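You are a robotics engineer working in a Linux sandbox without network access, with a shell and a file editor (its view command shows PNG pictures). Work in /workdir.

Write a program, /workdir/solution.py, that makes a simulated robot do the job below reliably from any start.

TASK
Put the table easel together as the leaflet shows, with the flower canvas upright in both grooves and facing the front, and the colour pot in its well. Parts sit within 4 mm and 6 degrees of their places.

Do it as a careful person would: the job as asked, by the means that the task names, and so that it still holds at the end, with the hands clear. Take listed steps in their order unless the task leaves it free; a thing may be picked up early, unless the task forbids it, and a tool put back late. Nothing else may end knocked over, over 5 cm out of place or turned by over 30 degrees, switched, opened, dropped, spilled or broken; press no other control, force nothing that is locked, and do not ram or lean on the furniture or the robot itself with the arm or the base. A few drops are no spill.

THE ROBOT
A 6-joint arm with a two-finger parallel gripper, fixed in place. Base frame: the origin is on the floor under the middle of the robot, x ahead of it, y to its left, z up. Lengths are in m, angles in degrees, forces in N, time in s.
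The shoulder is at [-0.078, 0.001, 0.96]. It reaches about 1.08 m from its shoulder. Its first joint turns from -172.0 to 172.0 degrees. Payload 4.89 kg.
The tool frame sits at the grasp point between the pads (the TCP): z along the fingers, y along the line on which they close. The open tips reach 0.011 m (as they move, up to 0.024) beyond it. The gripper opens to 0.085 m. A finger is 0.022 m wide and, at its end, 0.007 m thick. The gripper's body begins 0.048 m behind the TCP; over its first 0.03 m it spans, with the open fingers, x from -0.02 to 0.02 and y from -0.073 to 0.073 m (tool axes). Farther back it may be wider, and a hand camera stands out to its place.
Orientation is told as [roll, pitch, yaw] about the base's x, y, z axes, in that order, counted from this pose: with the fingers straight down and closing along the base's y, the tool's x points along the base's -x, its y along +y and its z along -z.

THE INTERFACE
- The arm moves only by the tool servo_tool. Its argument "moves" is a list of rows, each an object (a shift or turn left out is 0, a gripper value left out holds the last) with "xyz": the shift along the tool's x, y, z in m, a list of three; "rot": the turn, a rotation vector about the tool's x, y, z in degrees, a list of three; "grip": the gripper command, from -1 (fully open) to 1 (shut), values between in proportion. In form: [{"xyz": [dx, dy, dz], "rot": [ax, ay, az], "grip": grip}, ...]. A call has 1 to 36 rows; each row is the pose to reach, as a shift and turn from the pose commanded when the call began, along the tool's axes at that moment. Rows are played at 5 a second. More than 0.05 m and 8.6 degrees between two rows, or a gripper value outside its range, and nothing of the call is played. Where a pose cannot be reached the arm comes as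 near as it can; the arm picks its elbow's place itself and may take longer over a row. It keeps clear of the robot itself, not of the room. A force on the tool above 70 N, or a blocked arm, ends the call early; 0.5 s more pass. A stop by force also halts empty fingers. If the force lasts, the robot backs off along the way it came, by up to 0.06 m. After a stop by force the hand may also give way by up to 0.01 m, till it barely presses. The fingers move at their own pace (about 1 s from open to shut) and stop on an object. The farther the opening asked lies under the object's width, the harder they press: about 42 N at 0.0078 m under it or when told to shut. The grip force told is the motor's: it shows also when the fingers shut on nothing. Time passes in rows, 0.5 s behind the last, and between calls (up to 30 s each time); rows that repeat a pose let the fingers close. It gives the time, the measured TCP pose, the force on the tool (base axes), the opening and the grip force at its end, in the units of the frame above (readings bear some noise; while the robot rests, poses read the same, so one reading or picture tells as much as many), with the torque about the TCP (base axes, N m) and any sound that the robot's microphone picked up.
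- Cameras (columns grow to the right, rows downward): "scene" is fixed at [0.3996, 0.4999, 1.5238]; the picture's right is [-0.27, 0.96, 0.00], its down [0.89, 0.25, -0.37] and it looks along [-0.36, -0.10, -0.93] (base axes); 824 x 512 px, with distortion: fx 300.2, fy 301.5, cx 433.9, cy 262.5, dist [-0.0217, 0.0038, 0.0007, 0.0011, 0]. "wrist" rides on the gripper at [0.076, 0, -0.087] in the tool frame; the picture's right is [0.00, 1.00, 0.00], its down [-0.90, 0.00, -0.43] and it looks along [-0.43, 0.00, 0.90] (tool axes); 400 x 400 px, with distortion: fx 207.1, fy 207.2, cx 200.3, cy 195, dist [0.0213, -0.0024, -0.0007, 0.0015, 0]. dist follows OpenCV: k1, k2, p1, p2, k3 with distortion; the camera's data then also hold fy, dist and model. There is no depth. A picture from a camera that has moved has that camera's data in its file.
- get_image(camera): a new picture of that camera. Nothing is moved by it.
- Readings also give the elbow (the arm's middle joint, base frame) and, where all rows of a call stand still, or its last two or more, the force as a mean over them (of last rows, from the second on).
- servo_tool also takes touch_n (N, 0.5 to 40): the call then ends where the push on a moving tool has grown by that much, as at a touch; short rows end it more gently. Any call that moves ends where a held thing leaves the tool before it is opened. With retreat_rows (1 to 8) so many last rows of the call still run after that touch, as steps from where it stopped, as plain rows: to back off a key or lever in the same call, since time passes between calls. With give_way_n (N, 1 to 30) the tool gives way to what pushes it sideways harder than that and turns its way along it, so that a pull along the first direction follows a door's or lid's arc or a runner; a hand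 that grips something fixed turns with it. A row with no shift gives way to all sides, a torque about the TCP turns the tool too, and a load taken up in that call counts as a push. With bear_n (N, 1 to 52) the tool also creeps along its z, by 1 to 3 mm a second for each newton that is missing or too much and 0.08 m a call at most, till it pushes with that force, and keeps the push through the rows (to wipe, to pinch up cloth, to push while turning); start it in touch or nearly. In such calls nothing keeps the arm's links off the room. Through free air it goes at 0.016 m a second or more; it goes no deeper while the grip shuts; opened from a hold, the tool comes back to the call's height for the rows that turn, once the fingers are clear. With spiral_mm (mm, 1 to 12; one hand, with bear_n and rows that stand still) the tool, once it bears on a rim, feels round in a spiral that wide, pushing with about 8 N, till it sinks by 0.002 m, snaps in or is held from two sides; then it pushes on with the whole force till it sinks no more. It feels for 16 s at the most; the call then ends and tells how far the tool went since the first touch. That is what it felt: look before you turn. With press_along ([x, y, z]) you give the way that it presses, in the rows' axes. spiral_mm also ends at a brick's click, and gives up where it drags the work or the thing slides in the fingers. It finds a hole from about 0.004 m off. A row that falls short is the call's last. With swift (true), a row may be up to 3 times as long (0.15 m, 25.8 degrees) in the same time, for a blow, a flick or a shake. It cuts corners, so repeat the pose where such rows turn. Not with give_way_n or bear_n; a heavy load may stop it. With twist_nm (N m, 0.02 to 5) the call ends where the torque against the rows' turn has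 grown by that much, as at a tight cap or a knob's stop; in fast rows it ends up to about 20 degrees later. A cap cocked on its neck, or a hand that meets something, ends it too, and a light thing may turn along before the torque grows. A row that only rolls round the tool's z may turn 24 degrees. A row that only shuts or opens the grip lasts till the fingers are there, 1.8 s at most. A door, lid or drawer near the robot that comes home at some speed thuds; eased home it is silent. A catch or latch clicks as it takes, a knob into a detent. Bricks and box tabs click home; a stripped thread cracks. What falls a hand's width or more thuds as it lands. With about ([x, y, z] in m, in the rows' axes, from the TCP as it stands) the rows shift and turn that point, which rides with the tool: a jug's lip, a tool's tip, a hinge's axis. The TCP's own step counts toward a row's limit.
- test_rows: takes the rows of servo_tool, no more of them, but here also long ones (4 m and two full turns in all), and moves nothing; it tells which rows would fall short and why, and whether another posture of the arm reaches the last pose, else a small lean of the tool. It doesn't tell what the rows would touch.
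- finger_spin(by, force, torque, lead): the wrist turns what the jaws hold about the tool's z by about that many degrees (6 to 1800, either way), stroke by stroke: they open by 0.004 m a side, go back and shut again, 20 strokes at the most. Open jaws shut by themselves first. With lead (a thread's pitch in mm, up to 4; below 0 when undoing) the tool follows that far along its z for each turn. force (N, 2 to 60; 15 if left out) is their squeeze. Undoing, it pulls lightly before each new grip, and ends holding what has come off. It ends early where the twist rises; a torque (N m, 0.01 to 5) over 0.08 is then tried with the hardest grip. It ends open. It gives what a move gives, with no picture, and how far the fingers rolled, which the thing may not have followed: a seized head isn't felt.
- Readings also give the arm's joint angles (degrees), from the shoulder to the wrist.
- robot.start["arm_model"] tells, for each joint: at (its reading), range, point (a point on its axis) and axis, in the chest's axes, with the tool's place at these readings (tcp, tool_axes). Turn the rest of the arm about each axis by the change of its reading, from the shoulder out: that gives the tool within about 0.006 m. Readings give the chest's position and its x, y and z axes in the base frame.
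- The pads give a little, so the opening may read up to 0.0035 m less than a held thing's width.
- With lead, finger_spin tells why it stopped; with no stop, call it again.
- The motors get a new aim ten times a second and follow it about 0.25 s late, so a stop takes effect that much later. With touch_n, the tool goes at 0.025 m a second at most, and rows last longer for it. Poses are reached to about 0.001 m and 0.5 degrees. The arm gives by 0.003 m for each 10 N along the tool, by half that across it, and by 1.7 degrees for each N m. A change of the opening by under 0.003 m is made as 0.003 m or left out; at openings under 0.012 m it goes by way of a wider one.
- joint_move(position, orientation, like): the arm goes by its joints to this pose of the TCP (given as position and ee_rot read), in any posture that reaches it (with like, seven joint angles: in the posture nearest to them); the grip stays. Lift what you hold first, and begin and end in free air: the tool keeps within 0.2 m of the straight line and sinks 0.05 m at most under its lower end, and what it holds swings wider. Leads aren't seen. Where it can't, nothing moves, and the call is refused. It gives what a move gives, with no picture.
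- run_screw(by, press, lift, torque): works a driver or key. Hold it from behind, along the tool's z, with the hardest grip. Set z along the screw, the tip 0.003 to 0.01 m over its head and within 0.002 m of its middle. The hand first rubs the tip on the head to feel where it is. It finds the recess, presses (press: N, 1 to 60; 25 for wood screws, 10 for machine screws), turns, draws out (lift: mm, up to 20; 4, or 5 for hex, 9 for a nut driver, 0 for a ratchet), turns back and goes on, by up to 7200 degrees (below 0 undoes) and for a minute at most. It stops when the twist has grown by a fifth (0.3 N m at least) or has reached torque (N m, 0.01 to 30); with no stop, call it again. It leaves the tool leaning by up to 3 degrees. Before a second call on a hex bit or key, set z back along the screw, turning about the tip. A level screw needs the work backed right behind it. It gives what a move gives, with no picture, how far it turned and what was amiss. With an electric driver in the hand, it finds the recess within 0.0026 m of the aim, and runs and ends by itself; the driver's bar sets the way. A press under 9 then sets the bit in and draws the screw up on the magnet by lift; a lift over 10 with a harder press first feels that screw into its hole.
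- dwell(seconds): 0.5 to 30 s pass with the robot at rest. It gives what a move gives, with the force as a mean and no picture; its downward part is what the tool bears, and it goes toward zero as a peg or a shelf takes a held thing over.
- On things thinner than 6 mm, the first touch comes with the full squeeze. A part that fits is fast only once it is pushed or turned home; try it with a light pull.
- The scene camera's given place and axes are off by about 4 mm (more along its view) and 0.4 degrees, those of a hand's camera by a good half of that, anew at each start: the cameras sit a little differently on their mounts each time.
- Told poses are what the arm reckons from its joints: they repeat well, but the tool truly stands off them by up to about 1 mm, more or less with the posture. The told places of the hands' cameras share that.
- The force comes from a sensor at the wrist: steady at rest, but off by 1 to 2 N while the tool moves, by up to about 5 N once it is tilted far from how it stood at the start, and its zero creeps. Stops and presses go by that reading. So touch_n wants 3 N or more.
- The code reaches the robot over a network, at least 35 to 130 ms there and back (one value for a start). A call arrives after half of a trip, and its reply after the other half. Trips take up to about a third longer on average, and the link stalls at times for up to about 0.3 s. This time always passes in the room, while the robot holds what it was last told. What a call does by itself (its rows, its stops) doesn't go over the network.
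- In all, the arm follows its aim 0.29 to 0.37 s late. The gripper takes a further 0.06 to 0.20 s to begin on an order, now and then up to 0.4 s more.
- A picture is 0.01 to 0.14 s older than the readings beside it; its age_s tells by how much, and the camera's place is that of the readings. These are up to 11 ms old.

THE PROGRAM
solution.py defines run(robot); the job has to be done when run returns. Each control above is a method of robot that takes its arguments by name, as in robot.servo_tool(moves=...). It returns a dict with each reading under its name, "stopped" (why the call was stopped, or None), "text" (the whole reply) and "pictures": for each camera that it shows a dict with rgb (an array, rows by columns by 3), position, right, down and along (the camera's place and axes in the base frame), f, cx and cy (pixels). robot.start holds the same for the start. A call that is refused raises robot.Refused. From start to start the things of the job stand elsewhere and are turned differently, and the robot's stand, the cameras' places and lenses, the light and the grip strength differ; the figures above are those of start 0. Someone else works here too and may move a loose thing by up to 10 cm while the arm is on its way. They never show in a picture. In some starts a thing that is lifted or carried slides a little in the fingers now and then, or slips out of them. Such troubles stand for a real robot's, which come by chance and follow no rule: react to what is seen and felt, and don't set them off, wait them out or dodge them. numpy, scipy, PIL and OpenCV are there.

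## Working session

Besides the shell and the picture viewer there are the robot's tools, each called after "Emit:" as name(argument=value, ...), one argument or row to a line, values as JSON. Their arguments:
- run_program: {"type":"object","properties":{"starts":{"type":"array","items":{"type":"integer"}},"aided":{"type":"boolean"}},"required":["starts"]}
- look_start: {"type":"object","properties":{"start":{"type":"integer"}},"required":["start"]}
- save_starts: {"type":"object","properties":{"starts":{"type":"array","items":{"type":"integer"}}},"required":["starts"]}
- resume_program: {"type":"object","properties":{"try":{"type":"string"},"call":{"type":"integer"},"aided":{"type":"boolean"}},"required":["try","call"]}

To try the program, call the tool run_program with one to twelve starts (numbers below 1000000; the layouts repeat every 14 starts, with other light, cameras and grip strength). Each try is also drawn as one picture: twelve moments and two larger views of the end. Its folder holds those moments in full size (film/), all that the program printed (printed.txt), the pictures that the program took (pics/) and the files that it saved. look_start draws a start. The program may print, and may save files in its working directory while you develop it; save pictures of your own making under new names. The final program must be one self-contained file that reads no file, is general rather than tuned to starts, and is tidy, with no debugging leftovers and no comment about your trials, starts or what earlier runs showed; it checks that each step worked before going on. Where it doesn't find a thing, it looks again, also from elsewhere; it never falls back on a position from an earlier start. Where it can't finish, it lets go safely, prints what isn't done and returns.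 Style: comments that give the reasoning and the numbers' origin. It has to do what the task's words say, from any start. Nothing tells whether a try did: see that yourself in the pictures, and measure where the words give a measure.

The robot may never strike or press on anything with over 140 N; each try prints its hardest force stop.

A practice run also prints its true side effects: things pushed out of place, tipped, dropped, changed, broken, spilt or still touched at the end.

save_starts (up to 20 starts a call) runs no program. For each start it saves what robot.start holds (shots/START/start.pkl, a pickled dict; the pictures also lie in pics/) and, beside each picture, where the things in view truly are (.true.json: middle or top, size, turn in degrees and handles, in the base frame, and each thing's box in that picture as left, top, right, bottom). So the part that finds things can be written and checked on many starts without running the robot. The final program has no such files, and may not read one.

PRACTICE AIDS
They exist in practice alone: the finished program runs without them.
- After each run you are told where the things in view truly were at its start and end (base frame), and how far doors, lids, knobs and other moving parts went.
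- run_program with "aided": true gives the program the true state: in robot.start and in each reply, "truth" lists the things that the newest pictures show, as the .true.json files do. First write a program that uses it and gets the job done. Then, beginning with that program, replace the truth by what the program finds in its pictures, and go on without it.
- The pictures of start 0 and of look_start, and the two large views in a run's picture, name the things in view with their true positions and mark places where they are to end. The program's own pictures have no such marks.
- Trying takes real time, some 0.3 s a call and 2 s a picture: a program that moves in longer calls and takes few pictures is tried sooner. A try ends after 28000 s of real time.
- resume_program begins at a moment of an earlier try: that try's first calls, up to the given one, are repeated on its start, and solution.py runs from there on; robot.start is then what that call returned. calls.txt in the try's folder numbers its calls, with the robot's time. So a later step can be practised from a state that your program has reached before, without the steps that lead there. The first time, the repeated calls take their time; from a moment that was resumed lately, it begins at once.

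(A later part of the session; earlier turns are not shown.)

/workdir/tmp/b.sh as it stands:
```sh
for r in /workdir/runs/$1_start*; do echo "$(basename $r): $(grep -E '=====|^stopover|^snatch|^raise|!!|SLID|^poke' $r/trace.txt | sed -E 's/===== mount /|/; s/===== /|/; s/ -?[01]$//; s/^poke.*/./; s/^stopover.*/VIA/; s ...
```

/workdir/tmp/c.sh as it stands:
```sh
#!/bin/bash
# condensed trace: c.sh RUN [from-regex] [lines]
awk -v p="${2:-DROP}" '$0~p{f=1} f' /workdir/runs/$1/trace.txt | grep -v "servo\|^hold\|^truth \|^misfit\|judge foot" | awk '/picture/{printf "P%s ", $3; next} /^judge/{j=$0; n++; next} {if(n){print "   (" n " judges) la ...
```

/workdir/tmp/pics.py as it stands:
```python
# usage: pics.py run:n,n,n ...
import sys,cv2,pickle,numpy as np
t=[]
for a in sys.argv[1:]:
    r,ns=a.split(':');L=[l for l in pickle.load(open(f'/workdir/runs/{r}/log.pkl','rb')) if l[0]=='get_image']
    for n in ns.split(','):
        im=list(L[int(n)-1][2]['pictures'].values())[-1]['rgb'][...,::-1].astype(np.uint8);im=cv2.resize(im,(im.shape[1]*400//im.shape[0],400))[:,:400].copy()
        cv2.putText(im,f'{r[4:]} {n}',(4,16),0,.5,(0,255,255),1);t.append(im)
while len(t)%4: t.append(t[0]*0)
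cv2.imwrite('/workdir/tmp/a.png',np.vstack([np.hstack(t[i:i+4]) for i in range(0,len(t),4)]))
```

```bash
cd /workdir && cat src/i_look.py src/h_find.py
```

```text
# ----------------------------------------------------------------------------
# Looking about with the hand camera
# ----------------------------------------------------------------------------

# Views of the whole table, as (x, y, bearing) in the board's frame. Later sweeps look into what the first one hides.
SWEEPS = [[(-0.27, 0.02, 90), (0, 0.02, 90), (0.24, 0.02, 90)],
          [(0.3, 0.08, 30), (0.05, 0.12, 0), (-0.1, 0.12, 180), (-0.35, 0.08, 150)],
          [(-0.45, 0.1, 90), (-0.15, 0.15, -90), (0.1, 0.15, -90), (0.4, -0.05, 0)]]
# Views all round the foot, as (distance, bearing, slant). They tell a shifted camera from a turned one.
CALIBRATION_VIEWS = [(0.17, 90, 0), (0.2, 0, 15), (0.33, -90, 0), (0.17, -90, -15), (0.2, 180, 0), (0.25, 90, 30)]
PAINTED = 0.06  # the flowers cover over a tenth of the canvas's front


class OutOfView(Trouble):
    """The hand camera can't be brought to bear on a place."""


class Lookout:
    """Keeps the room's model true to what the cameras show."""

    def __init__(self, arm, room):
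        self.arm, self.room = arm, room
        self.finder = None

    def look(self, target, distance, bearing, slant=0, part=None):
        """A shot of the target; with a part, from where little hides that part. The bearing counts on the board."""
        room = self.room
        tools = list(itertools.islice(room.viewpoints(target, distance, heading(room.board) + bearing, slant),
                                      40 if part else 3))
        if part:
            points = apply(part.pose, part.shape.core)
            tools.sort(key=lambda tool: -min(0.8, room.in_sight(apply(tool, self.arm.mount[:3, 3]), points, part)))
        for tool in tools[:3]:
            if room.route(self.arm.aim, tool, tight=10 * MM):
                room.travel(tool)
                if self.arm.gap < FULL_OPENING - 3 * MM:  # open fingers hide the least
                    self.arm.grip(FULL_OPENING)
                return self.arm.shoot()
        raise OutOfView("found no place to look from")

    def survey(self, sweep):
        return [self.look(apply(self.room.board, [x, y, 0]), 0.42, bearing) for x, y, bearing in sweep]

    def first_glances(self):
        """Shots that might show the board: from where the arm stands, then from higher up and to either side."""
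        arm = self.arm
        shots = [arm.scene(), arm.shoot()]
        yield shots
        high = shift(z=0.15) @ arm.aim
        for swing in (0, -30, -60, 30, 60):
            tool = frame(arm.shoulder) @ turn(Z, swing) @ frame(-arm.shoulder) @ high
            if arm.posture(tool) and not arm.glide(tool):
                shots += [arm.scene(), arm.shoot()]
                yield shots

    def find_board(self):
        """Measures the board, and returns the shots that show it."""
        room = self.room
        for shots in self.first_glances():
            for _ in range(2):
                score, room.board = guess_board(shots)
                if score < 0.35:
                    break
                # Till the kit has been found, the hand keeps above its tallest part.
                room.fixtures = {Shape([slab(400, -200, 200, 0, 190)], spacing=500): room.board}
                shots = self.survey(SWEEPS[0])
                room.board, agreement = fit(BOARD, guess_board(shots)[1], shots, spread((8, 8, 4), (0.1, 0.1, 2)))
                note("board", score, np.array(agreement) * 100)
                if np.mean(agreement) > 0.6:
                    room.set_board(room.board)
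                    self.finder = Finder(room, board_colour(shots, room.board))
                    return shots
        raise Trouble("the work board is not to be seen")

    def search_table(self, part, shots):
        return self.finder.search(part, shots, apply(self.room.board, [0, 0.05, 0]), 0.6, 0.28)

    def take_stock(self):
        """Finds the board and the parts, and calibrates the hand camera on the foot."""
        room, arm, foot = self.room, self.arm, self.room.foot
        overview = self.find_board()
        for shots in itertools.chain([overview], map(self.survey, SWEEPS[1:])):
            if foot.pose is None:
                score, pose = self.finder.find_foot(room.board @ FOOT_ON_BOARD, shots)
                foot.pose = pose if score > CONVINCING else None
            for part in room.parts:
                found = part.pose is None and self.search_table(part, shots)
                if found:
                    part.pose = found[0].pose
            if all(part.pose is not None for part in [foot] + room.parts):
                break
        if foot.pose is None:
            raise Trouble("the easel's foot is not to be found")
        shots = overview + [self.look(apply(foot.pose, 36 * MM * Z), *view) for view in CALIBRATION_VIEWS]
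        arm.mount, foot.pose = calibrate(shots, arm.mount, FOOT, foot.pose, room.things(foot))
        note("calibrated", untwist(inverse(arm.told_mount) @ arm.mount) * 1000, err(FOOT, foot.pose))
        level = shift(z=foot.pose[2, 3] - room.board[2, 3]) @ room.board
        room.set_board(fit(BOARD, level, overview, spread((4, 4, 0.1), (0.05, 0.05, 0.5)))[0])
        note("board", untwist(room.board) * 1000)
        self.refresh(overview)

    def refresh(self, shots, *without):
        """Follows up the loose parts that ought to show in the shots."""
        for part in self.room.parts:
            if part.pose is not None and not part.seated and part not in without:
                clear = self.finder.showing(part, part.pose, shots, 0.8)
                found = clear and self.nearby(part, clear)
                if found:
                    part.pose = found.pose

    def nearby(self, part, shots):
        """A sighting of the part where it was last seen, or else not far from there, or None."""
        # The search is made in any case, as a knob that was taken end for end from afar is convincing too.
        reach = NEARBY + part.shape.radius
        found = self.finder.search(part, shots, apply(part.pose, part.shape.middle), reach, reach)
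        best = self.finder.truest(part, [self.finder.confirm(part, part.pose, shots)] + found, shots)
        return best and self.finder.centre_lengthwise(part, best, shots)

    def leads(self, part):
        """Places where the part may be: where it was last seen, then wherever new surveys show its like."""
        if part.pose is not None:
            yield part.pose
        for sweep in SWEEPS:
            shots = self.survey(sweep)
            self.refresh(shots, part)
            poses = [sighting.pose for sighting in self.search_table(part, shots)]
            yield from poses[:1] + [pose for pose in poses if apart(pose, poses[0]) > NEARBY][:1]

    def locate(self, part):
        """Measures a loose part from two sides, an upset one from four, and returns these shots."""
        swings = (-130, -40, 40, 130) if part.upset else (-40, 40)
        for part.pose in self.leads(part):
            for _ in range(2):
                middle = apply(part.pose, part.shape.middle)
                bearing = np.degrees(np.arctan2(*(middle - self.arm.shoulder)[1::-1])) - heading(self.room.board)
                shots = []
                for swing in swings:
                    with contextlib.suppress(OutOfView):
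                        shots.append(self.look(middle, 0.18 + part.shape.radius, bearing + swing, 15, part))
                sighting = self.nearby(part, shots) if len(shots) > 1 else None
                if sighting is None:
                    break
                part.pose = sighting.pose
                if np.linalg.norm(apply(part.pose, part.shape.middle) - middle) < 30 * MM:
                    self.refresh(shots, part)
                    return shots
        part.pose, part.upset = None, True
        raise Trouble(f"the {part.name} is not to be found")

    def face_canvas(self, shots):
        """Settles which side of the canvas is its front, by the paint on it."""
        canvas = self.room.part(CANVAS)
        for flip in (None, 0, 180):
            if flip is not None:
                bearing = heading(canvas.pose) + flip + 90 - heading(self.room.board)
                shots = shots + [self.look(apply(canvas.pose, CANVAS.middle), 0.22, bearing, 30)]
            sides = [canvas.pose, canvas.pose @ turn(Z, 180)]
            paint = [self.finder.painted(pose, shots) for pose in sides]
            note("paint", paint)
            if max(paint) > PAINTED:
                canvas.pose = sides[np.argmax(paint)]
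                return
        raise Trouble("the canvas shows no flowers on either side")

    def measure_seated(self, part, shots):
        """Fits a part that has been set on the easel, allowing for the play that it has there."""
        room, place = self.room, self.room.place(part)
        if part.shape is POST:
            # It rocks about the middle of its socket. Half of its last lean is expected, so that errors can't add up.
            pivot = upended(place @ shift(z=SOCKET_DEPTH / 2), part.pose[:3, 2] + Z)
            return self.finder.judge(part, pivot @ shift(z=-SOCKET_DEPTH / 2), shots,
                                     spread((0.3, 0.3, 0.7), (1, 1, 0.01)), pivot)
        guess = upended(shift(z=place[2, 3] - part.pose[2, 3]) @ part.pose, Z)
        doubt = spread((2, 1.5, 3), (3, 3, 0.01) if part.round else (0.5, 0.5, 1.5))  # round parts may sit cocked
        if part.shape is CANVAS and room.part(BAR).seated:
            doubt = spread((0.7, 0.7, 0.2), 0.3)  # it is shut in, and only its side edges show
        return self.finder.judge(part, guess, shots, doubt, frame(apply(guess, part.shape.middle), place[:3, :3]))

    def sight_easel(self, near, shots):
        """Sightings of the foot and of each part on it, with the easel taken to stand near this pose."""
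        room, foot = self.room, self.room.foot
        room.move_easel(near)
        sighting = self.finder.judge(foot, near, shots, spread((2, 2, 0.05), (0.01, 0.01, 0.7)))
        room.move_easel(sighting.pose)
        return {foot: sighting} | {part: self.measure_seated(part, shots) for part in room.parts if part.seated}

    def measure_easel(self, shots):
        """Sightings of the foot and of each part on it, also if the easel has been pushed."""
        foot = self.room.foot
        sightings = self.sight_easel(foot.pose, shots)
        if sightings[foot].score < 1.3 * CONVINCING:  # some way off, half of its edges would still agree
            pushed = self.sight_easel(self.finder.find_foot(foot.pose, shots).pose, shots)
            sightings = max(sightings, pushed, key=lambda found: sum(seen.score for seen in found.values()))
            self.room.move_easel(sightings[foot].pose)
        return sightings

    def inspect(self):
        """Measures the easel from two sides. A part that three such looks don't show there counts as loose again."""
        room, foot = self.room, self.room.foot
        unseen = [foot] + [part for part in room.parts if part.seated]
        for bearings in ((55, 125), (35, 145), (75, 105)):
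            facing = heading(inverse(room.board) @ foot.pose)
            shots = [self.look(apply(foot.pose, 0.11 * Z), 0.26, facing + bearing, 45) for bearing in bearings]
            for part, seen in self.measure_easel(shots).items():
                if part in unseen and seen.score > (0.8 if part is foot else 0.6) * CONVINCING:
                    part.pose = seen.pose
                    unseen.remove(part)
                    note("misfit", part.name, "%.2f" % room.misfit(part), (inverse(room.place(part)) @ part.pose @ frame(part.shape.middle))[:3, 3] * 1000 - part.shape.middle * 1000)
            if not unseen:
                return shots
        if foot in unseen:
            raise Trouble("the easel is no longer to be seen")
        for part in unseen:
            part.pose, part.seated = None, False
        return shots


# ----------------------------------------------------------------------------
# Finding parts in pictures
# ----------------------------------------------------------------------------

Sighting = collections.namedtuple("Sighting", "score pose")
CONVINCING = 0.4  # for the share of the edges that show, times the share of the outline with the right colour
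NEARBY = 0.14     # someone may move a thing by 0.1 m


class Finder:
    def __init__(self, room, white_point):
        self.room, self.white_point = room, white_point

    def colour(self, part, shot):
        if part.material not in shot.masks:
            shot.masks[part.material] = likeness(shot, self.white_point, part.material)
        return shot.masks[part.material]

    def showing(self, part, pose, shots, share=0.25):
        """Those shots in which the part would show at this pose."""
        points, others = apply(pose, part.shape.core), self.room.things(part)
        return [shot for shot in shots if shot.sees(points, others).mean() > share]

    def judge(self, part, guess, shots, doubt, pivot=None, in_front=False):
        """Fits the part near the guess, and scores how well its edges and its colour agree."""
        # The ledge covers most of the foot.
        shots = shots if in_front else self.showing(part, guess, shots, 0.1 if part.shape is FOOT else 0.25)
        others = [] if in_front else self.room.things(part)
        if not shots:
            return Sighting(0.0, guess)
        pose, agreement = fit(part.shape, guess, shots, doubt, others, pivot)
        points = apply(pose, part.coloured)
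        fills = [shot.sample(self.colour(part, shot), points[None])[0][seen].mean() if seen.any() else 0
                 for shot in shots for seen in [shot.sees(points, others)]]
        note("judge", part.name, np.array(agreement) * 100, np.array(fills) * 100, err(part.shape, pose))
        # The foot's top is so like the board in colour that only its edges tell.
        # A part on the easel may look bleached, from one side or under a lamp; very good edges make up for that.
        fill = 0.8 if part.shape is FOOT else max(np.mean(fills), 0.3) if part.seated else min(fills)
        return Sighting(np.mean(agreement) * fill, pose)

    def lay(self, part, rough):
        """The part at rest on the board or the table, near this rough pose, and how far off that may be."""
        shape, board = part.shape, self.room.board
        up, middle = rough[2, :3], apply(rough, shape.middle)
        axes = [Z, -Z, unit(up * [1, 1, 0])] if part.round else [X, Y, Z, -X, -Y, -Z]
        swing = Rotation.align_vectors([Z], [rough[:3, :3] @ max(axes, key=lambda axis: axis @ up)])[0]
        pose = frame(middle, swing.as_matrix() @ rough[:3, :3]) @ frame(-shape.middle)
        pose = shift(z=board[2, 3] - apply(pose, shape.corners)[:, 2].min()) @ pose
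        share = (BOARD.distance(apply(inverse(board) @ pose, shape.core) * [1, 1, 0] - 4 * MM * Z) < 0).mean()
        if 0 < share < 0.7:  # astride the board's edge it may slope, by as much as an earlier fit has found
            return rough if swing.magnitude() > np.radians(2) else shift(z=-3 * MM) @ pose, spread((5, 5, 3), (4, 4, 6))
        tilt = 1.2 if shape is POST else 0.3  # the posts are loose in their stand
        return shift(z=0 if share else BOARD.boxes[0, 2, 0]) @ pose, spread((5, 5, 0.7), (tilt, tilt, 6))

    def confirm(self, part, rough, shots):
        """Fits the part near a rough pose: at rest on the floor or, if it is upset, also leaning on something."""
        guess, doubt = self.lay(part, rough)
        sightings = [self.judge(part, guess, shots, doubt)]
        if part.upset:
            leaning = self.judge(part, rough, shots, spread(3, 3))
            # A free fit always hugs the edges a little better, without being the truer for it.
            sightings.append(leaning._replace(score=leaning.score - 0.05))
        score, pose = max(sightings, key=lambda sighting: sighting.score)
        if part.shape is POST and pose[2, 2] < -0.5:
            pose = pose @ END_FOR_END
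        sunk = max(0, -self.room.floor_gap(apply(pose, part.shape.corners)))
        return Sighting(score * self.room.over_table(apply(pose, part.shape.middle)), shift(z=sunk) @ pose)

    def truest(self, part, sightings, shots):
        """The best sighting. A side with few edges agrees more easily, so near equals go by the edges they explain."""
        def evidence(sighting):
            sights = [Edges(shot, part.shape, sighting.pose, self.room.things(part), 1.5) for shot in shots]
            return sum((sight.agreement() - 0.5) * sight.weight.sum() for sight in sights)

        least = max(CONVINCING, 0.85 * max(sighting.score for sighting in sightings))
        return max((sighting for sighting in sightings if sighting.score > least), key=evidence, default=None)

    def centre_lengthwise(self, part, sighting, shots):
        """The best of the sighting and its like further along the part, as long edges agree wherever it is put."""
        along = X if part.shape in (LEDGE, BAR) else Z if part.shape is POST and part.upset else None
        if along is None or sighting.score > 0.85:
            return sighting
        shifted = [self.confirm(part, sighting.pose @ frame(by * MM * along), shots)
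                   for by in (-30, -20, -10, 10, 20, 30)]
        return max([sighting] + shifted, key=lambda other: other.score)

    def homes(self, part):
        """The places that the board is laid out to give the part, which are worth a look first."""
        places = {CANVAS: [CANVAS_STAND_ON_BOARD], POST: [POST_STAND_ON_BOARD @ shift(x * MM) for x in (35, -35)]}
        return [self.room.board @ place for place in places.get(part.shape, [])]

    def level_guesses(self, part, shots, centre, half_x, half_y):
        """Poses at which the part's footprint, standing or lying as it was laid out, matches its colour."""
        board, others = self.room.board, self.room.things(part)
        for up in part.rests[:2 if part.round else 1]:
            rest = part.shape.resting(up)
            height = apply(rest, part.shape.corners)[:, 2].max()
            level = max(height / 2, height - 15 * MM)
            chart = Chart(frame(centre * [1, 1, 0] + (board[2, 3] + level - 3 * MM) * Z, board[:3, :3]),
                          half_x, half_y, 2.5 * MM)
            values, count = chart.paint(shots, lambda shot: self.colour(part, shot), others)

            def footprint(points):
                return np.any([part.shape.distance(apply(inverse(rest), points + z * Z)) < 0
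                               for z in np.linspace(2 * MM, height - 2 * MM, 3)], axis=0)

            yaws = [0] if up is Z and part.round else range(0, 360, 6 if part.shape.radius > 0.05 else 30)
            score, yaw = chart.match(values, (count > 0) & self.room.over_table(chart.points), footprint,
                                     part.shape.radius, 10 * MM, yaws)
            for value, place in chart.peaks(score, yaw, 2, 0.02):
                if value > 0.2:
                    yield from (place @ turn(Z, flip) @ rest for flip in ((0,) if up is Z else (0, 180)))

    def find_foot(self, around, shots):
        """The best sighting of the foot near a pose. It is sought by its edges, as it is nearly the board's colour."""
        chart, fields = Chart(around, NEARBY, NEARBY, 4 * MM), [edge_field(shot) for shot in shots]
        offsets, yaws = (chart.points - around[:3, 3]).reshape(-1, 1, 3), np.arange(-36, 37, 3)

        def merit(pose, shot, field):
            points, tangents = (column[::6] for column in FOOT.edges(apply(inverse(pose), shot.eye)))
            run = shot.project(apply(pose, points + MM * tangents)) - shot.project(apply(pose, points))
            twice = 2 * np.arctan2(run[:, 1], run[:, 0])
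            seen = shot.sample(field, apply(pose, points) + offsets)
            return (seen * np.c_[np.cos(twice), np.sin(twice)]).mean((1, 2))

        merits = np.array([sum(merit(around @ turn(Z, yaw), *view) for view in zip(shots, fields)) for yaw in yaws])
        merits = merits.reshape(-1, *chart.points.shape[:2])
        peaks = chart.peaks(merits.max(0), yaws[merits.argmax(0)], 4, 10 * MM)
        return max((self.confirm(self.room.foot, guess, shots) for _, guess in peaks), key=lambda seen: seen.score)

    def unexplained(self, part, shot):
        """The part's colour in the shot, toned down where a known part of the same material accounts for it."""
        known = np.zeros(shot.rgb.shape[:2], np.uint8)
        for other in [self.room.foot] + self.room.parts:
            if other is not part and other.material == part.material and other.pose is not None:
                for hull in other.shape.hulls:
                    pixels = shot.project(apply(other.pose, hull)).clip(-1e4, 1e4)
                    cv2.fillConvexPoly(known, cv2.convexHull(pixels.round().astype(np.int32)), 1)
        return self.colour(part, shot) * np.where(ndimage.maximum_filter(known, 5), np.float32(0.4), 1)

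    def carve(self, part, shots, layers):
        """How well each point, in layers of a grid, has the part's colour in all the shots that see it."""
        others, masks = self.room.things(part), [self.unexplained(part, shot) for shot in shots]
        for points in layers:
            seen = np.array([shot.sees(points, others) for shot in shots])
            colours = np.array([shot.sample(mask, points) for shot, mask in zip(shots, masks)])
            # Fewer than two views tell little either way.
            belief = np.where(seen, colours, 1).min(0) * np.array([0.15, 0.3, 1])[seen.sum(0).clip(0, 2)]
            yield belief * self.room.over_table(points)

    def free_guesses(self, part, shots, centre, half_x, half_y):
        """Poses of any attitude in which the part fills space that has its colour from all sides."""
        board, shape, cell = self.room.board, part.shape, max(3 * MM, half_x / 120)
        chart = Chart(frame(centre * [1, 1, 0] + (board[2, 3] - 7 * MM) * Z, board[:3, :3]), half_x, half_y, cell)
        volume = np.array(list(self.carve(part, shots, (chart.points + z * Z for z in np.arange(0, 0.2, cell))))).T
        volume = ndimage.gaussian_filter(volume, 0.7) + ndimage.gaussian_filter(volume, 2.5)
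        random, points, count = np.random.default_rng(0), (part.coloured[:100] - shape.middle) / cell, 1200

        def merit(middles, turns):
            cells = middles[:, None] + points @ turns.as_matrix().transpose(0, 2, 1)
            return ndimage.map_coordinates(volume, cells.transpose(2, 0, 1), order=1).mean(1)

        # A swarm of poses starts where the colour is, and each climbs by ever smaller random steps.
        odds = volume.ravel().astype(float) ** 6 + 1e-12
        middles = np.c_[np.unravel_index(random.choice(volume.size, count, p=odds / odds.sum()), volume.shape)] * 1.0
        turns = Rotation.random(count, random_state=0)
        merits = merit(middles, turns)
        for step in np.geomspace(0.4, 0.02, 80):
            moved = middles + random.normal(size=(count, 3)) * step * shape.radius / cell / 2
            turned = Rotation.from_rotvec(random.normal(size=(count, 3)) * step) * turns
            trials = merit(moved, turned)
            better = trials > merits
            middles[better], turns[better], merits[better] = moved[better], turned[better], trials[better]
        # Colour alone does not tell which side is up, so all the unlike poses go on to be judged by their edges.
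        kept = []
        for k in np.argsort(-merits)[:count // 2]:
            axes = turns[k].as_matrix()
            marks = np.r_[middles[k] * cell / (15 * MM), 2.2 * axes[:, 2], 2.2 * axes[:, 1] * (not part.round)]
            if len(kept) < 24 and merits[k] > 0.5 and all(np.linalg.norm(marks - other) > 1 for other in kept):
                kept.append(marks)
                yield chart.pose @ frame(chart.local[0, 0] + middles[k] * cell, axes) @ frame(-shape.middle)

    def sift(self, part, guesses, shots):
        """The likeliest few of these guesses at a fallen part, or of their look-alikes turned over."""
        middle, size = frame(part.shape.middle), np.ptp(part.shape.corners, axis=0)
        doubt = spread(4, np.where(size > 0.6 * size.max(), 12, 3))  # the turn about a long axis is the least sure
        for keep, turns in ((3, [0]), (4, [0, 90, 180, 270])):
            pivots = [guess @ middle @ turn(X, degrees) for guess in guesses for degrees in turns]
            sightings = [self.judge(part, pivot @ inverse(middle), shots, doubt, pivot) for pivot in pivots]
            guesses = [sighting.pose for sighting in sorted(sightings, key=lambda sighting: -sighting.score)[:keep]]
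        return guesses

    def search(self, part, shots, *stretch):
        """The convincing sightings of the part in a stretch of the table (centre, half x, half y), the best first."""
        found = [self.confirm(part, home, shots) for home in self.homes(part)]
        if not any(sighting.score > CONVINCING for sighting in found):
            found += [self.confirm(part, guess, shots) for guess in self.level_guesses(part, shots, *stretch)]
        if part.upset:
            guesses = [self.room.place(part), *self.free_guesses(part, shots, *stretch)]
            found += [self.confirm(part, guess, shots) for guess in self.sift(part, guesses, shots)]
        return sorted((s for s in found if s.score > CONVINCING), key=lambda sighting: -sighting.score)

    def painted(self, pose, shots):
        """The share of the canvas's front that is brightly coloured, were it at this pose; 0 if unseen."""
        face = Chart(pose @ shift(0, -6 * MM, 45 * MM) @ turn(X, 90), 50 * MM, 35 * MM, 2 * MM)
        shares = []
        for shot in shots:
            seen = shot.sees(face.points, self.room.things(self.room.part(CANVAS)))
            if seen.mean() > 0.4 and angle(shot.eye - face.pose[:3, 3], face.pose[:3, 2]) < 72:
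                colours = shot.sample(shot.log, face.points)[seen]
                tints = colours - colours.mean(1, keepdims=True)
                shares.append((np.linalg.norm(tints - np.median(tints, axis=0), axis=1) > 0.1).mean())
        return max(shares, default=0.0)
```

```bash
cd /workdir && bash tmp/b.sh 039; bash tmp/c.sh 039_start164 "mount canvas" 60
```

```text
039_start164: |right post.|left post.|ledge.|canvasVIA.|clamp bar.|right knob..|left knob..|colour pot.!! Not done: the flowers don't face the front.
039_start165: |right post.|left post.|ledge.|canvas.|clamp bar.|right knob..|left knob..|colour pot.OK
039_start166: |right post.|left post.|ledge.|canvas.|clamp bar.|right knob..|left knob..|colour pot.OK
039_start167: |right post.|left post.|ledge.|canvas.|clamp bar.|right knob..|left knob..|colour pot.OK
039_start168: |right post.|left post.|ledge.|canvasVIASLID0.24[ 0.6 -0.3 4.6 0.2 0.9 -0. ].|clamp bar.|right knob..|left knob..|colour pot.OK
039_start169: |right post.|left post.|ledge.|canvas.|clamp bar.|right knob..|left knob!the left knob is no longer where it was.|left knob..|colour pot.|correct right knobOK
039_start170: |right post.|left post.|ledge.|canvas.|clamp barVIA!the clamp bar is no longer where it was.|clamp bar!no grasp gets the clamp bar to its seat.|clamp bar!no grasp gets the clamp bar to its seat.|clamp bar!no grasp gets the clamp bar to its seat.|clamp bar!no grasp gets the clamp bar to its seat.|clamp bar!no grasp gets the clamp bar to its seat.!! Not done: the easel lacks its clamp bar, right 
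039_start171: |right post.|left post.|ledge.|canvas.|clamp bar.|right knob!the right knob is no longer where it was.|right knob..|left knob..|colour pot.OK
039_start172: |right post.|left post.|ledge.|canvas.|correct canvas|correct canvas|clamp bar.|right knob..|left knob..|colour pot.OK
039_start173: |right post.|left post.|ledge.|canvas.|clamp bar.|right knob..|left knob!the left knob is no longer where it was.|left knob..|colour pot.OK
039_start174: |right postSLID0.22[ 0.1 -0. 1.9 -0. -0.1 0.1].|left post.|ledge..SLID0.50[-0.5 -0.6 4.5 -0.2 -0.2 -0.2].|canvas.|clamp barSLID0.11[-0.1 0.1 1.3 -0.6 0.2 0. ].|right knob..|left knob..|colour pot.OK
039_start175: |right postSLID0.14[ 0.4 -0. 0.5 -0.1 -0.2 -0.1].|left post.|ledgeSLID0.56[ 0. -0.5 4.8 -0.4 0.4 -0.3].|canvas.|clamp bar.|right knob..|left knob..|colour potSLID0.43[ 0.6 0.3 12.9 0.2 -7.2 -0. ]!found no free way for the hand.|colour pot.OK
===== mount canvas 0
P39 P40    (5 judges) last: judge clamp bar [98. 97.] [99.  98.1] at [842.1 493.7 760. ] tilt 1.0 yaw 20.5
paint [np.float64(0.26143790849673204), 0.0]
stopover 3.9284492033684764 30.004693470099497 29.985494112018866 0
P41 P42 P43    (4 judges) last: judge canvas [95.2] [88.] at [13.8 -0.1 35.5] tilt 149.8 yaw -0.0
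truth2 at [786.1 651.2 794.9] tilt 0.1 yaw -90.0
P44 P45 P46 P47    (20 judges) last: judge colour pot [70.2 75.8] [ 95.9 100. ] at [532.8 502.2 769.3] tilt 0.1 yaw -0.1
paint [0.0, np.float64(0.09220985691573927)]
direct 0.15662832809760804 0.10620666012858755 0.15643260915172927
P48 P49 P50    (4 judges) last: judge canvas [86.2] [80.4] at [-0.4  0.  39.9] tilt 179.9 yaw 179.9
truth2 at [646.7 535.9 794.8] tilt 0.2 yaw -0.0
P51 P52 poke [ 0.  0. -0.] height 0.10251105110736791
P53 P54    (4 judges) last: judge canvas [92.7 95.9] [100. 100.] at [546.5 646.5 844.2] tilt 0.3 yaw -0.0
===== mount clamp bar 0
P55 P56    (9 judges) last: judge clamp bar [56.7 64. ] [69.4 73. ] at [866.6 503.2 759.6] tilt 0.5 yaw 20.6
direct 1.6236719904646586 0.06124299687253234 0.15656442124414
P57 P58 P59    (4 judges) last: judge clamp bar [92.1] [91.2] at [-36.3  -0.   17.5] tilt 179.9 yaw 179.8
truth2 at [842.2 494.1 759.4] tilt 0.2 yaw 21.0
P60 P61 poke [0. 0. 0.] height -0.4620822596639318
P62 P63    (5 judges) last: judge clamp bar [93.3 97.4] [96.4 99.9] at [546.4 647.3 893.3] tilt 0.4 yaw 0.1
===== mount right knob 1
P64 P65    (9 judges) last: judge left knob [94.6] [99.] at [348.9 575.  762.6] tilt 0.0 yaw -0.1
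direct 0.8888252950045586 0.038928814366976004 0.15656984094546014
P66 P67 P68    (4 judges) last: judge right knob [91.6] [96.1] at [ 0.3 -0.1 13.9] tilt 180.0 yaw 180.0
truth2 at [166.9 643.7 754.1] tilt 0.1 yaw 74.9
P69 P70 poke [0. 0. 0.] height 10.45462448568979
poke [0. 0. 0.] height 8.35397795731263
pressed 8.528550938816771 stopped in row 12: the force on the tool changed by as much as was asked; the commanded pose now lies on the row's line, as far along as the tool got
pressed 0.6285509388167521 stopped in row 10: the force on the tool changed by as much as was asked; the commanded pose now lies on the row's line, as far along as the tool got
P71 P72    (6 judges) last: judge right knob [84.1 85.2] [86.4 91.8] at [618.1 646.  924.4] tilt 0.6 yaw 89.9
===== mount left knob -1
P73 P74    (4 judges) last: judge left knob [87.7 87.6] [ 99.8 100. ] at [348.1 574.8 762.7] tilt 0.0 yaw -0.1
direct 1.0099750040609443 0.023610201919030963 0.15671515432742994
P75 P76 P77    (4 judges) last: judge left knob [92.] [93.8] at [ 0.4 -0.  13.7] tilt 179.9 yaw 180.0
truth2 at [348.1 575.  762.9] tilt 0.2 yaw 44.7
P78 P79 poke [0. 0. 0.] height 9.86974562955889
poke [0. 0. 0.] height 8.469745629558822
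pressed 9.015850080733912 stopped in row 12: the force on the tool changed by as much as was asked; the commanded pose now lies on the row's line, as far along as the tool got
pressed 0.6158500807339484 stopped in row 10: the force on the tool changed by as much as was asked; the commanded pose now lies on the row's line, as far along as the tool got
P80 P81    (7 judges) last: judge left knob [89.5 83.3] [89.4 90.9] at [473.8 645.6 924.6] tilt 0.7 yaw 119.7
===== mount colour pot 0
P82 P83    (7 judges) last: judge colour pot [79.8 73.1] [100. 100.] at [533.1 502.8 769.2] tilt 0.0 yaw -0.1
direct 1.948817820739702 0.04665933551385533 0.15676419621085147
P84 P85 P86    (4 judges) last: judge colour pot [76.1] [100.] at [ 0.1 -0.1 23. ] tilt 179.9 yaw 180.0
truth2 at [532.9 503.  769.4] tilt 0.2 yaw 30.0
P87 P88 poke [0. 0. 0.] height 0.1995176460799497
P89 P90    (8 judges) last: judge colour pot [78.8 79.8] [100. 100.] at [547.1 605.7 809.8] tilt 1.2 yaw 89.8
!! Not done: the flowers don't face the front.
cpu 70.993011776
```

```bash
cd /workdir && python3 tmp/pics.py 039_start164:39,40,44,45,46,47 && grep -n "paint" runs/*/trace.txt | sed -E 's/np.float64\(//g; s/\)//g' | awk -F'paint' '{print $1, $2}' | sed -E 's/([0-9]\.[0-9]{3})[0-9]+/\1/g' | tail -150 | awk '{printf "%s %s %s; ", substr($1,6,14), $2, $3}'
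```

```text
012_start1/tra ed 0.248; 015_start0/tra ed 0.149; 015_start0/tra ed 0.126; 015_start13/tr ed 0.192; 015_start2/tra ed 0.213; 015_start6/tra ed 0.222; 016_start62/tr [0.231, 0.0]; 016_start65/tr [0.302, 0.0]; 016_start65/tr [0.207, 0.0]; 016_start72/tr [0.231, 0.0]; 016_start72/tr [0.231, 0.0]; 016_start72/tr [0.226, 0.0]; 017_start64/tr [0.213, 0.0]; 017_start70/tr [0.166, 0.0]; 017_start70/tr [0.125, 0.0]; 017_start71/tr [0.228, 0.0]; 017_start73/tr [0.227, 0.0]; 017_start74/tr [0.215, 0.0]; 017_start74/tr [0.179, 0.0]; 017_start75/tr [0.209, 0.0]; 017_start80/tr [0.229, 0.0]; 017_start80/tr [0.0, 0.0]; 017_start80/tr [0.205, 0.0]; 017_start83/tr [0.189, 0.0]; 018_start64/tr [0.212, 0.0]; 018_start74/tr [0.217, 0.0]; 018_start75/tr [0.192, 0.0]; 021_start12/tr [0.228, 0.0]; 021_start5/tra [0.137, 0.0]; 021_start7/tra [0.192, 0.0]; 022_start11/tr [0.187, 0.0]; 022_start13/tr [0.197, 0.0]; 022_start13/tr [0.0, 0.0]; 022_start13/tr [0.0, 0.0]; 022_start13/tr [0.0, 0.0]; 022_start13/tr [0.0, 0.0]; 022_start13/tr [0.0, 0.0]; 022_start13/tr [0.0, 0.0]; 022_start13/tr [0.0, 0.0]; 022_start13/tr [0.0, 0.0]; 022_start13/tr [0.0, 0.0]; 022_start13/tr [0.021, 0.0]; 022_start13/tr [0.049, 0.0]; 022_start13/tr [0.049, 0.0]; 022_start4/tra [0.193, 0.0]; 023_start100/t [0.257, 0.0]; 023_start101/t [0.220, 0.0]; 023_start102/t [0.184, 0.0]; 023_start103/t [0.242, 0.0]; 023_start104/t [0.231, 0.0]; 023_start105/t [0.264, 0.0]; 024_start106/t [0.235, 0.0]; 024_start107/t [0.253, 0.0]; 024_start107/t [0.117, 0.0]; 024_start108/t [0.204, 0.0]; 024_start108/t [0.0, 0.0]; 024_start108/t [0.210, 0.0]; 024_start109/t [0.247, 0.0]; 024_start110/t [0.217, 0.0]; 024_start112/t [0.261, 0.0]; 024_start112/t [0.100, 0.0]; 024_start113/t [0.189, 0.0]; 024_start114/t [0.205, 0.0]; 024_start115/t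 [0.170, 0.0]; 028_start111/t [0.196, 0.0]; 028_start113/t [0.200, 0.0]; 028_start212/t [0.199, 0.0]; 028_start219/t [0.273, 0.0]; 028_start219/t [0.056, 0.0]; 028_start219/t [0.125, 0.0]; 028_start225/t [0.191, 0.0]; 028_start229/t [0.174, 0.0]; 028_start230/t [0.236, 0.0]; 028_start232/t [0.228, 0.0]; 028_start236/t [0.226, 0.0]; 028_start240/t [0.205, 0.0]; 028_start247/t [0.251, 0.0]; 028_start247/t [0.114, 0.0]; 028_start255/t [0.233, 0.0]; 029_start113/t [0.173, 0.0]; 029_start230/t [0.244, 0.0]; 029_start247/t [0.259, 0.0]; 029_start247/t [0.113, 0.0]; 030_start20/tr [0.206, 0.0]; 030_start23/tr [0.303, 0.0]; 030_start23/tr [0.177, 0.0]; 031_start20/tr [0.216, 0.0]; 031_start23/tr [0.313, 0.0]; 031_start23/tr [0.171, 0.0]; 032_start116/t [0.242, 0.0]; 032_start117/t [0.214, 0.0]; 032_start118/t [0.231, 0.0]; 032_start119/t [0.227, 0.0]; 032_start120/t [0.244, 0.0]; 032_start121/t [0.215, 0.0]; 032_start121/t [0.086, 0.0]; 032_start122/t [0.249, 0.0]; 032_start122/t [0.0, 0.0]; 032_start122/t [0.288, 0.0]; 032_start123/t [0.224, 0.0]; 032_start124/t [0.192, 0.0]; 032_start125/t [0.182, 0.0]; 032_start126/t [0.204, 0.0]; 032_start126/t [0.181, 0.0]; 032_start127/t [0.233, 0.0]; 033_start128/t [0.210, 0.0]; 033_start129/t [0.196, 0.0]; 033_start130/t [0.178, 0.0]; 033_start131/t [0.236, 0.0]; 033_start132/t [0.264, 0.0]; 033_start133/t [0.234, 0.0]; 033_start134/t [0.213, 0.0]; 033_start135/t [0.203, 0.0]; 033_start135/t [0.044, 0.0]; 033_start135/t [0.125, 0.0]; 033_start136/t [0.271, 0.0]; 033_start136/t [0.0, 0.0]; 033_start136/t [0.200, 0.0]; 033_start137/t [0.190, 0.0]; 033_start138/t [0.238, 0.0]; 033_start139/t [0.204, 0.0]; 036_start152/t [0.207, 0.0]; 037_start300/t [0.176, 0.0]; 037_start302/t [0.208, 0.0]; 037_start303/t [0.284, 0.0]; 037_start303/t [0.108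, 0.0]; 038_start304/t [0.238, 0.0]; 038_start304/t [0.0, 0.0]; 038_start304/t [0.221, 0.0]; 038_start307/t [0.228, 0.0]; 039_start164/t [0.261, 0.0]; 039_start164/t [0.0, 0.092]; 039_start165/t [0.190, 0.0]; 039_start166/t [0.198, 0.0]; 039_start167/t [0.196, 0.0]; 039_start168/t [0.173, 0.0]; 039_start168/t [0.0, 0.114]; 039_start169/t [0.167, 0.0]; 039_start170/t [0.205, 0.0]; 039_start171/t [0.157, 0.0]; 039_start172/t [0.253, 0.0]; 039_start173/t [0.233, 0.0]; 039_start174/t [0.244, 0.0]; 039_start175/t [0.214, 0.0]; 
```

View /workdir/tmp/a.png

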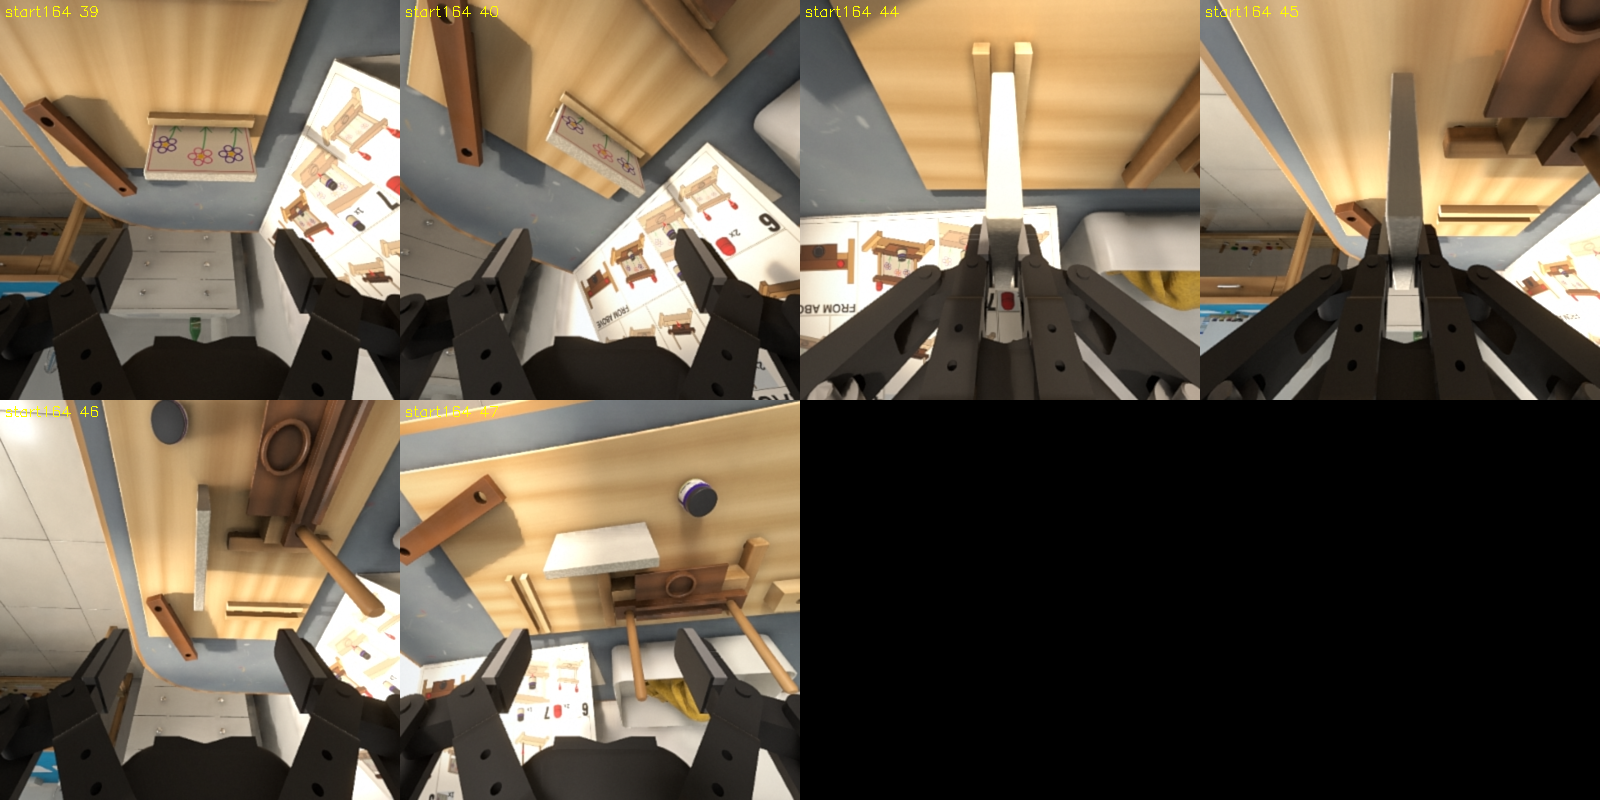

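```bash
cd /workdir && cat tmp/dev.py && cat tmp/t66.py | head -60; grep -n "P4[67]\|picture 4[67]" -A30 runs/039_start164/trace.txt | grep -v servo | cut -c1-170 | head -60
```

```text
import glob,pickle,json,time,sys,os
for f in sorted(glob.glob('/workdir/src/[a-y]_*.py')): exec(compile(open(f).read(),f,'exec'))
np.set_printoptions(precision=3,suppress=True,linewidth=200)
def ori(e): return Rotation.from_euler('xyz',e,degrees=True).as_matrix()@np.diag([-1.,1,-1])
class Replay:
    """Feeds a logged try back to the program."""
    class Refused(Exception): pass
    def __init__(s,run):
        s.log=pickle.load(open(f'/workdir/runs/{run}/log.pkl','rb'));s.start=s.log[0][2];s.k=0
    def __getattr__(s,name):
        def call(**kw):
            s.k+=1
            if s.k>=len(s.log): raise StopIteration('log ended')
            n,k,r=s.log[s.k]
            if n!=name: raise StopIteration(f'diverged at {s.k}: {name} vs {n}')
            return r
        return call
def shots_of(run):
    R=Replay(run);arm=Arm(R);out=[]
    while R.k+1<len(R.log):
        n,k,r=R.log[R.k+1]
        if n=='get_image':
            s=arm.shoot() if k['camera']=='wrist' else arm.scene();s.truth=r.get('truth');s.call=R.k;out.append(s)
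        else: R.k+=1;arm._read(r)
    return arm,out
def draw(shot,items,z=2,crop=None):
    im=cv2.resize(shot.rgb[...,::-1].astype(np.uint8),None,fx=z,fy=z,interpolation=cv2.INTER_CUBIC);uvs=[]
    for shape,pose,*c in items:
        P=apply(pose,shape.edges(apply(inverse(pose),shot.eye))[0]);uv=shot.project(P[shot.sees(P)]);uvs.append(uv)
        for u in (uv+.5)*z-.5: cv2.circle(im,tuple(u.round().astype(int).tolist()),0 if z<3 else 1,c[0] if c else (255,255,0),-1)
    if crop:
        m=((np.vstack(uvs).min(0)+np.vstack(uvs).max(0))/2*z).astype(int) if sum(map(len,uvs)) else np.array([200*z]*2);im=np.pad(im,((crop,crop),(crop,crop),(0,0)))[m[1]+crop//2:m[1]+crop//2+crop,m[0]+crop//2:m[0]+crop//2+crop]
    return im
def mont(tiles,n,out='/workdir/tmp/a.png'):
    h=max(i.shape[0] for i in tiles);w=max(i.shape[1] for i in tiles)
    t=[np.pad(i if i.ndim==3 else np.dstack([i]*3),((0,h-i.shape[0]+2),(0,w-i.shape[1]+2),(0,0))) for i in tiles]
    while len(t)%n: t.append(t[0]*0)
    cv2.imwrite(out,np.vstack([np.hstack(t[i:i+n]) for i in range(0,len(t),n)]))
RUNS=['010_start0']+['011_start%d'%n for n in (15,16,17,18,47,20,21,22,23,24,25,26)]
SH={'post':POST,'knob':KNOB,'ledge':LEDGE,'canvas':CANVAS,'bar':BAR,'pot':POT}
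def true_pose(t):
    sh=SH[t['name'].split()[-1]];P=frame(t['centre'])@turn(Z,t['yaw'])
    if t['tilt']>60: P=P@turn(X,90)
    elif t['tilt']>5: P=P@turn(Y,-t['tilt'])
    return sh,P@frame(-sh.middle)
def data():
    D={}
    if os.path.exists('/workdir/tmp/mounts.pkl'): M=pickle.load(open('/workdir/tmp/mounts.pkl','rb'))
    else: M={}
    for run in RUNS:
        arm,S=shots_of(run);T={}
        for s in S:
            for t in s.truth:
                if 'yaw' in t: T[(t['name'],tuple(t['centre']))]=t
        b=[t for t in T.values() if 'board' in t['name']][0];B=frame([*b['centre'][:2],.749])
        if run not in M: M[run]=calibrate(S[3:9],arm.mount,FOOT,B@FOOT_ON_BOARD,[])[0]
        for s in S: s.camera=s.tool@M[run]
        D[run]=(S,[t for t in T.values() if t['name'].split()[-1] in SH],B)
    pickle.dump(M,open('/workdir/tmp/mounts.pkl','wb'))
    return D
def note(*a): pass
def err(*a): pass
def room_from(run):
    """Room with true poses from the first sighting of each thing in a dev run (calibrated shots too)."""
    arm,S=shots_of(run)
    import re
    m=[l for l in open(f'/workdir/runs/{run}/trace.txt') if l.startswith('calibrated')][0]
    arm.mount=arm.told_mount@twist(np.array(re.search(r'\[(.*?)\]',m).group(1).split(),float)/1000)
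    for s in S:
        if s.tool is not None: s.camera=s.tool@arm.mount
    room=Room(arm);m=[l for l in open(f'/workdir/runs/{run}/trace.txt') if l.startswith('board [')][0]
    room.set_board(twist(np.array(re.search(r'\[(.*?)\]',m).group(1).split(),float)/1000));room.foot.pose=room.board@FOOT_ON_BOARD
    return arm,room,S
exec(open('/workdir/tmp/posts.py').read().split("if __name__")[0])
# every close look in recorded tries: what truest() makes of a fresh search, against the pose that was used
half=int(sys.argv[1])
for f in sorted(glob.glob('/workdir/runs/0[23]*/trace.txt'))[half::2]:
    run=f.split('/')[-2]
    if int(run[:3])<28: continue
    L=open(f).read().split('\n');cur=[];G=[]
    for k,l in enumerate(L):
        if 'picture' in l and l.startswith('   #'): cur.append(int(l.split()[-1])-1)
        elif l.startswith('judge'):
            j=parse(l)
            if len(cur)==2 and j and j[0]!='foot' and j[1]>.4 and any('===== mount '+j[0] in m for m in L[k-6:k]): G.append((k,cur,j))
            cur=[]
        elif l.startswith('====='): cur=[]
    arm,room,S=room_from(run);F=Finder(room,board_colour([s for s in S[:5] if s.tool is not None][:3],room.board));line_=[]
    for k,g,b in G:
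        name=b[0];part=next(p for p in room.parts if p.name==name)
        for p in room.parts: p.pose=None
        for l in L[:k]:
            j=parse(l)
            if j and j[1]>0.5 and j[0] not in('foot',name) and j[2][2]>0.7:
                p=next(p for p in room.parts if p.name==j[0]);p.pose=frame(j[2])@turn(Z,j[4])@turn(X,90*round(j[3]/90))@frame(-p.shape.middle)
        shots=[S[i] for i in g];reach=NEARBY+part.shape.radius
        found=F.search(part,shots,b[2],reach,reach);s=F.truest(part,found,shots) if found else None
        if s is None: line_.append(name+' none');continue
        d=np.linalg.norm(apply(s.pose,part.shape.middle)-b[2])*1000
        if d>.7 or s is not found[0] and angle(s.pose[:3,2],found[0].pose[:3,2])>3 or b[3]>45: line_.append('%s was %.2f now %.2f d=%.1f tilt %.0f/%.0f rival %s'%(name,b[1],s.score,d,b[3],angle(s.pose[:3,2],Z),['%.2f'%x.score for x in found if angle(x.pose[:3,2],s.pose[:3,2])>20][:1]))
    if line_: print(run,line_,flush=True)
336:   #121 picture 46
338:   #123 picture 47
339-judge canvas [26.7 33.1] [15.5  0.3] at [793.5 652.6 794.7] tilt 0.0 yaw -97.2
340-judge canvas [77.1 60.8] [99.  84.6] at [667.8 535.5 794.6] tilt 0.1 yaw -0.5
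341-judge canvas [94.  97.6] [100. 100.] at [646.7 535.5 794.6] tilt 0.1 yaw -0.1
342-judge canvas [93.3 98.2] [ 99.9 100. ] at [646.7 535.5 794.6] tilt 0.1 yaw 179.8
343-judge clamp bar [95.6 94.1] [64.4 80.5] at [842.2 494.2 760.1] tilt 0.6 yaw 20.6
344-judge clamp bar [41.7] [0.] at [655.6 622.2 759.6] tilt 0.0 yaw 91.1
345-judge clamp bar [95.2 94.8] [64.6 80.8] at [842.2 494.1 759.9] tilt 0.1 yaw 20.6
346-judge clamp bar [73.5 64.7] [63.5 79.2] at [834.1 491.1 760. ] tilt 0.0 yaw 20.6
347-judge clamp bar [95.2 95.1] [64.7 80.8] at [842.  494.  760.1] tilt 0.1 yaw 20.6
348-judge clamp bar [95.2 94.7] [64.7 80.8] at [842.1 494.  760. ] tilt 0.1 yaw 20.6
349-judge clamp bar [95.6 94.4] [64.3 80.6] at [842.4 494.2 760. ] tilt 0.6 yaw 20.6
350-judge clamp bar [71.1 72.4] [62.5 80.2] at [855.  498.9 760. ] tilt 0.5 yaw 20.7
351-judge clamp bar [65.1 75.2] [54.  81.9] at [867.1 503.4 759.9] tilt 0.7 yaw 20.7
352-judge colour pot [73.1 75.8] [ 95.9 100. ] at [532.8 502.1 769.4] tilt 0.1 yaw -0.1
353-judge colour pot [28.8] [0.] at [453.1 587.9 769. ] tilt 0.0 yaw -0.0
354-judge colour pot [46.  48.4] [ 0.  48.3] at [524.9 508.7 765.1] tilt 90.0 yaw 67.7
355-judge colour pot [37.  53.4] [16.1  0.4] at [536.  499.3 765.4] tilt 90.0 yaw 85.2
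356-judge colour pot [28.9] [0.] at [436.3 591.5 765.1] tilt 90.0 yaw 40.4
357-judge colour pot [28.2] [0.] at [435.8 588.5 765.1] tilt 90.0 yaw 56.5
358-judge colour pot [70.2 75.8] [ 95.9 100. ] at [532.8 502.2 769.3] tilt 0.1 yaw -0.1
359-paint [0.0, np.float64(0.09220985691573927)]
360-direct 0.15662832809760804 0.10620666012858755 0.15643260915172927
363-   #126 picture 48
364-judge canvas [82.5] [100.] at [646.8 535.8 794.4] tilt 0.2 yaw -0.4
365-judge canvas [89.4 98.2 78.5] [100. 100. 100.] at [646.7 535.7 794.5] tilt 0.2 yaw -0.2
368-   #129 picture 49
```

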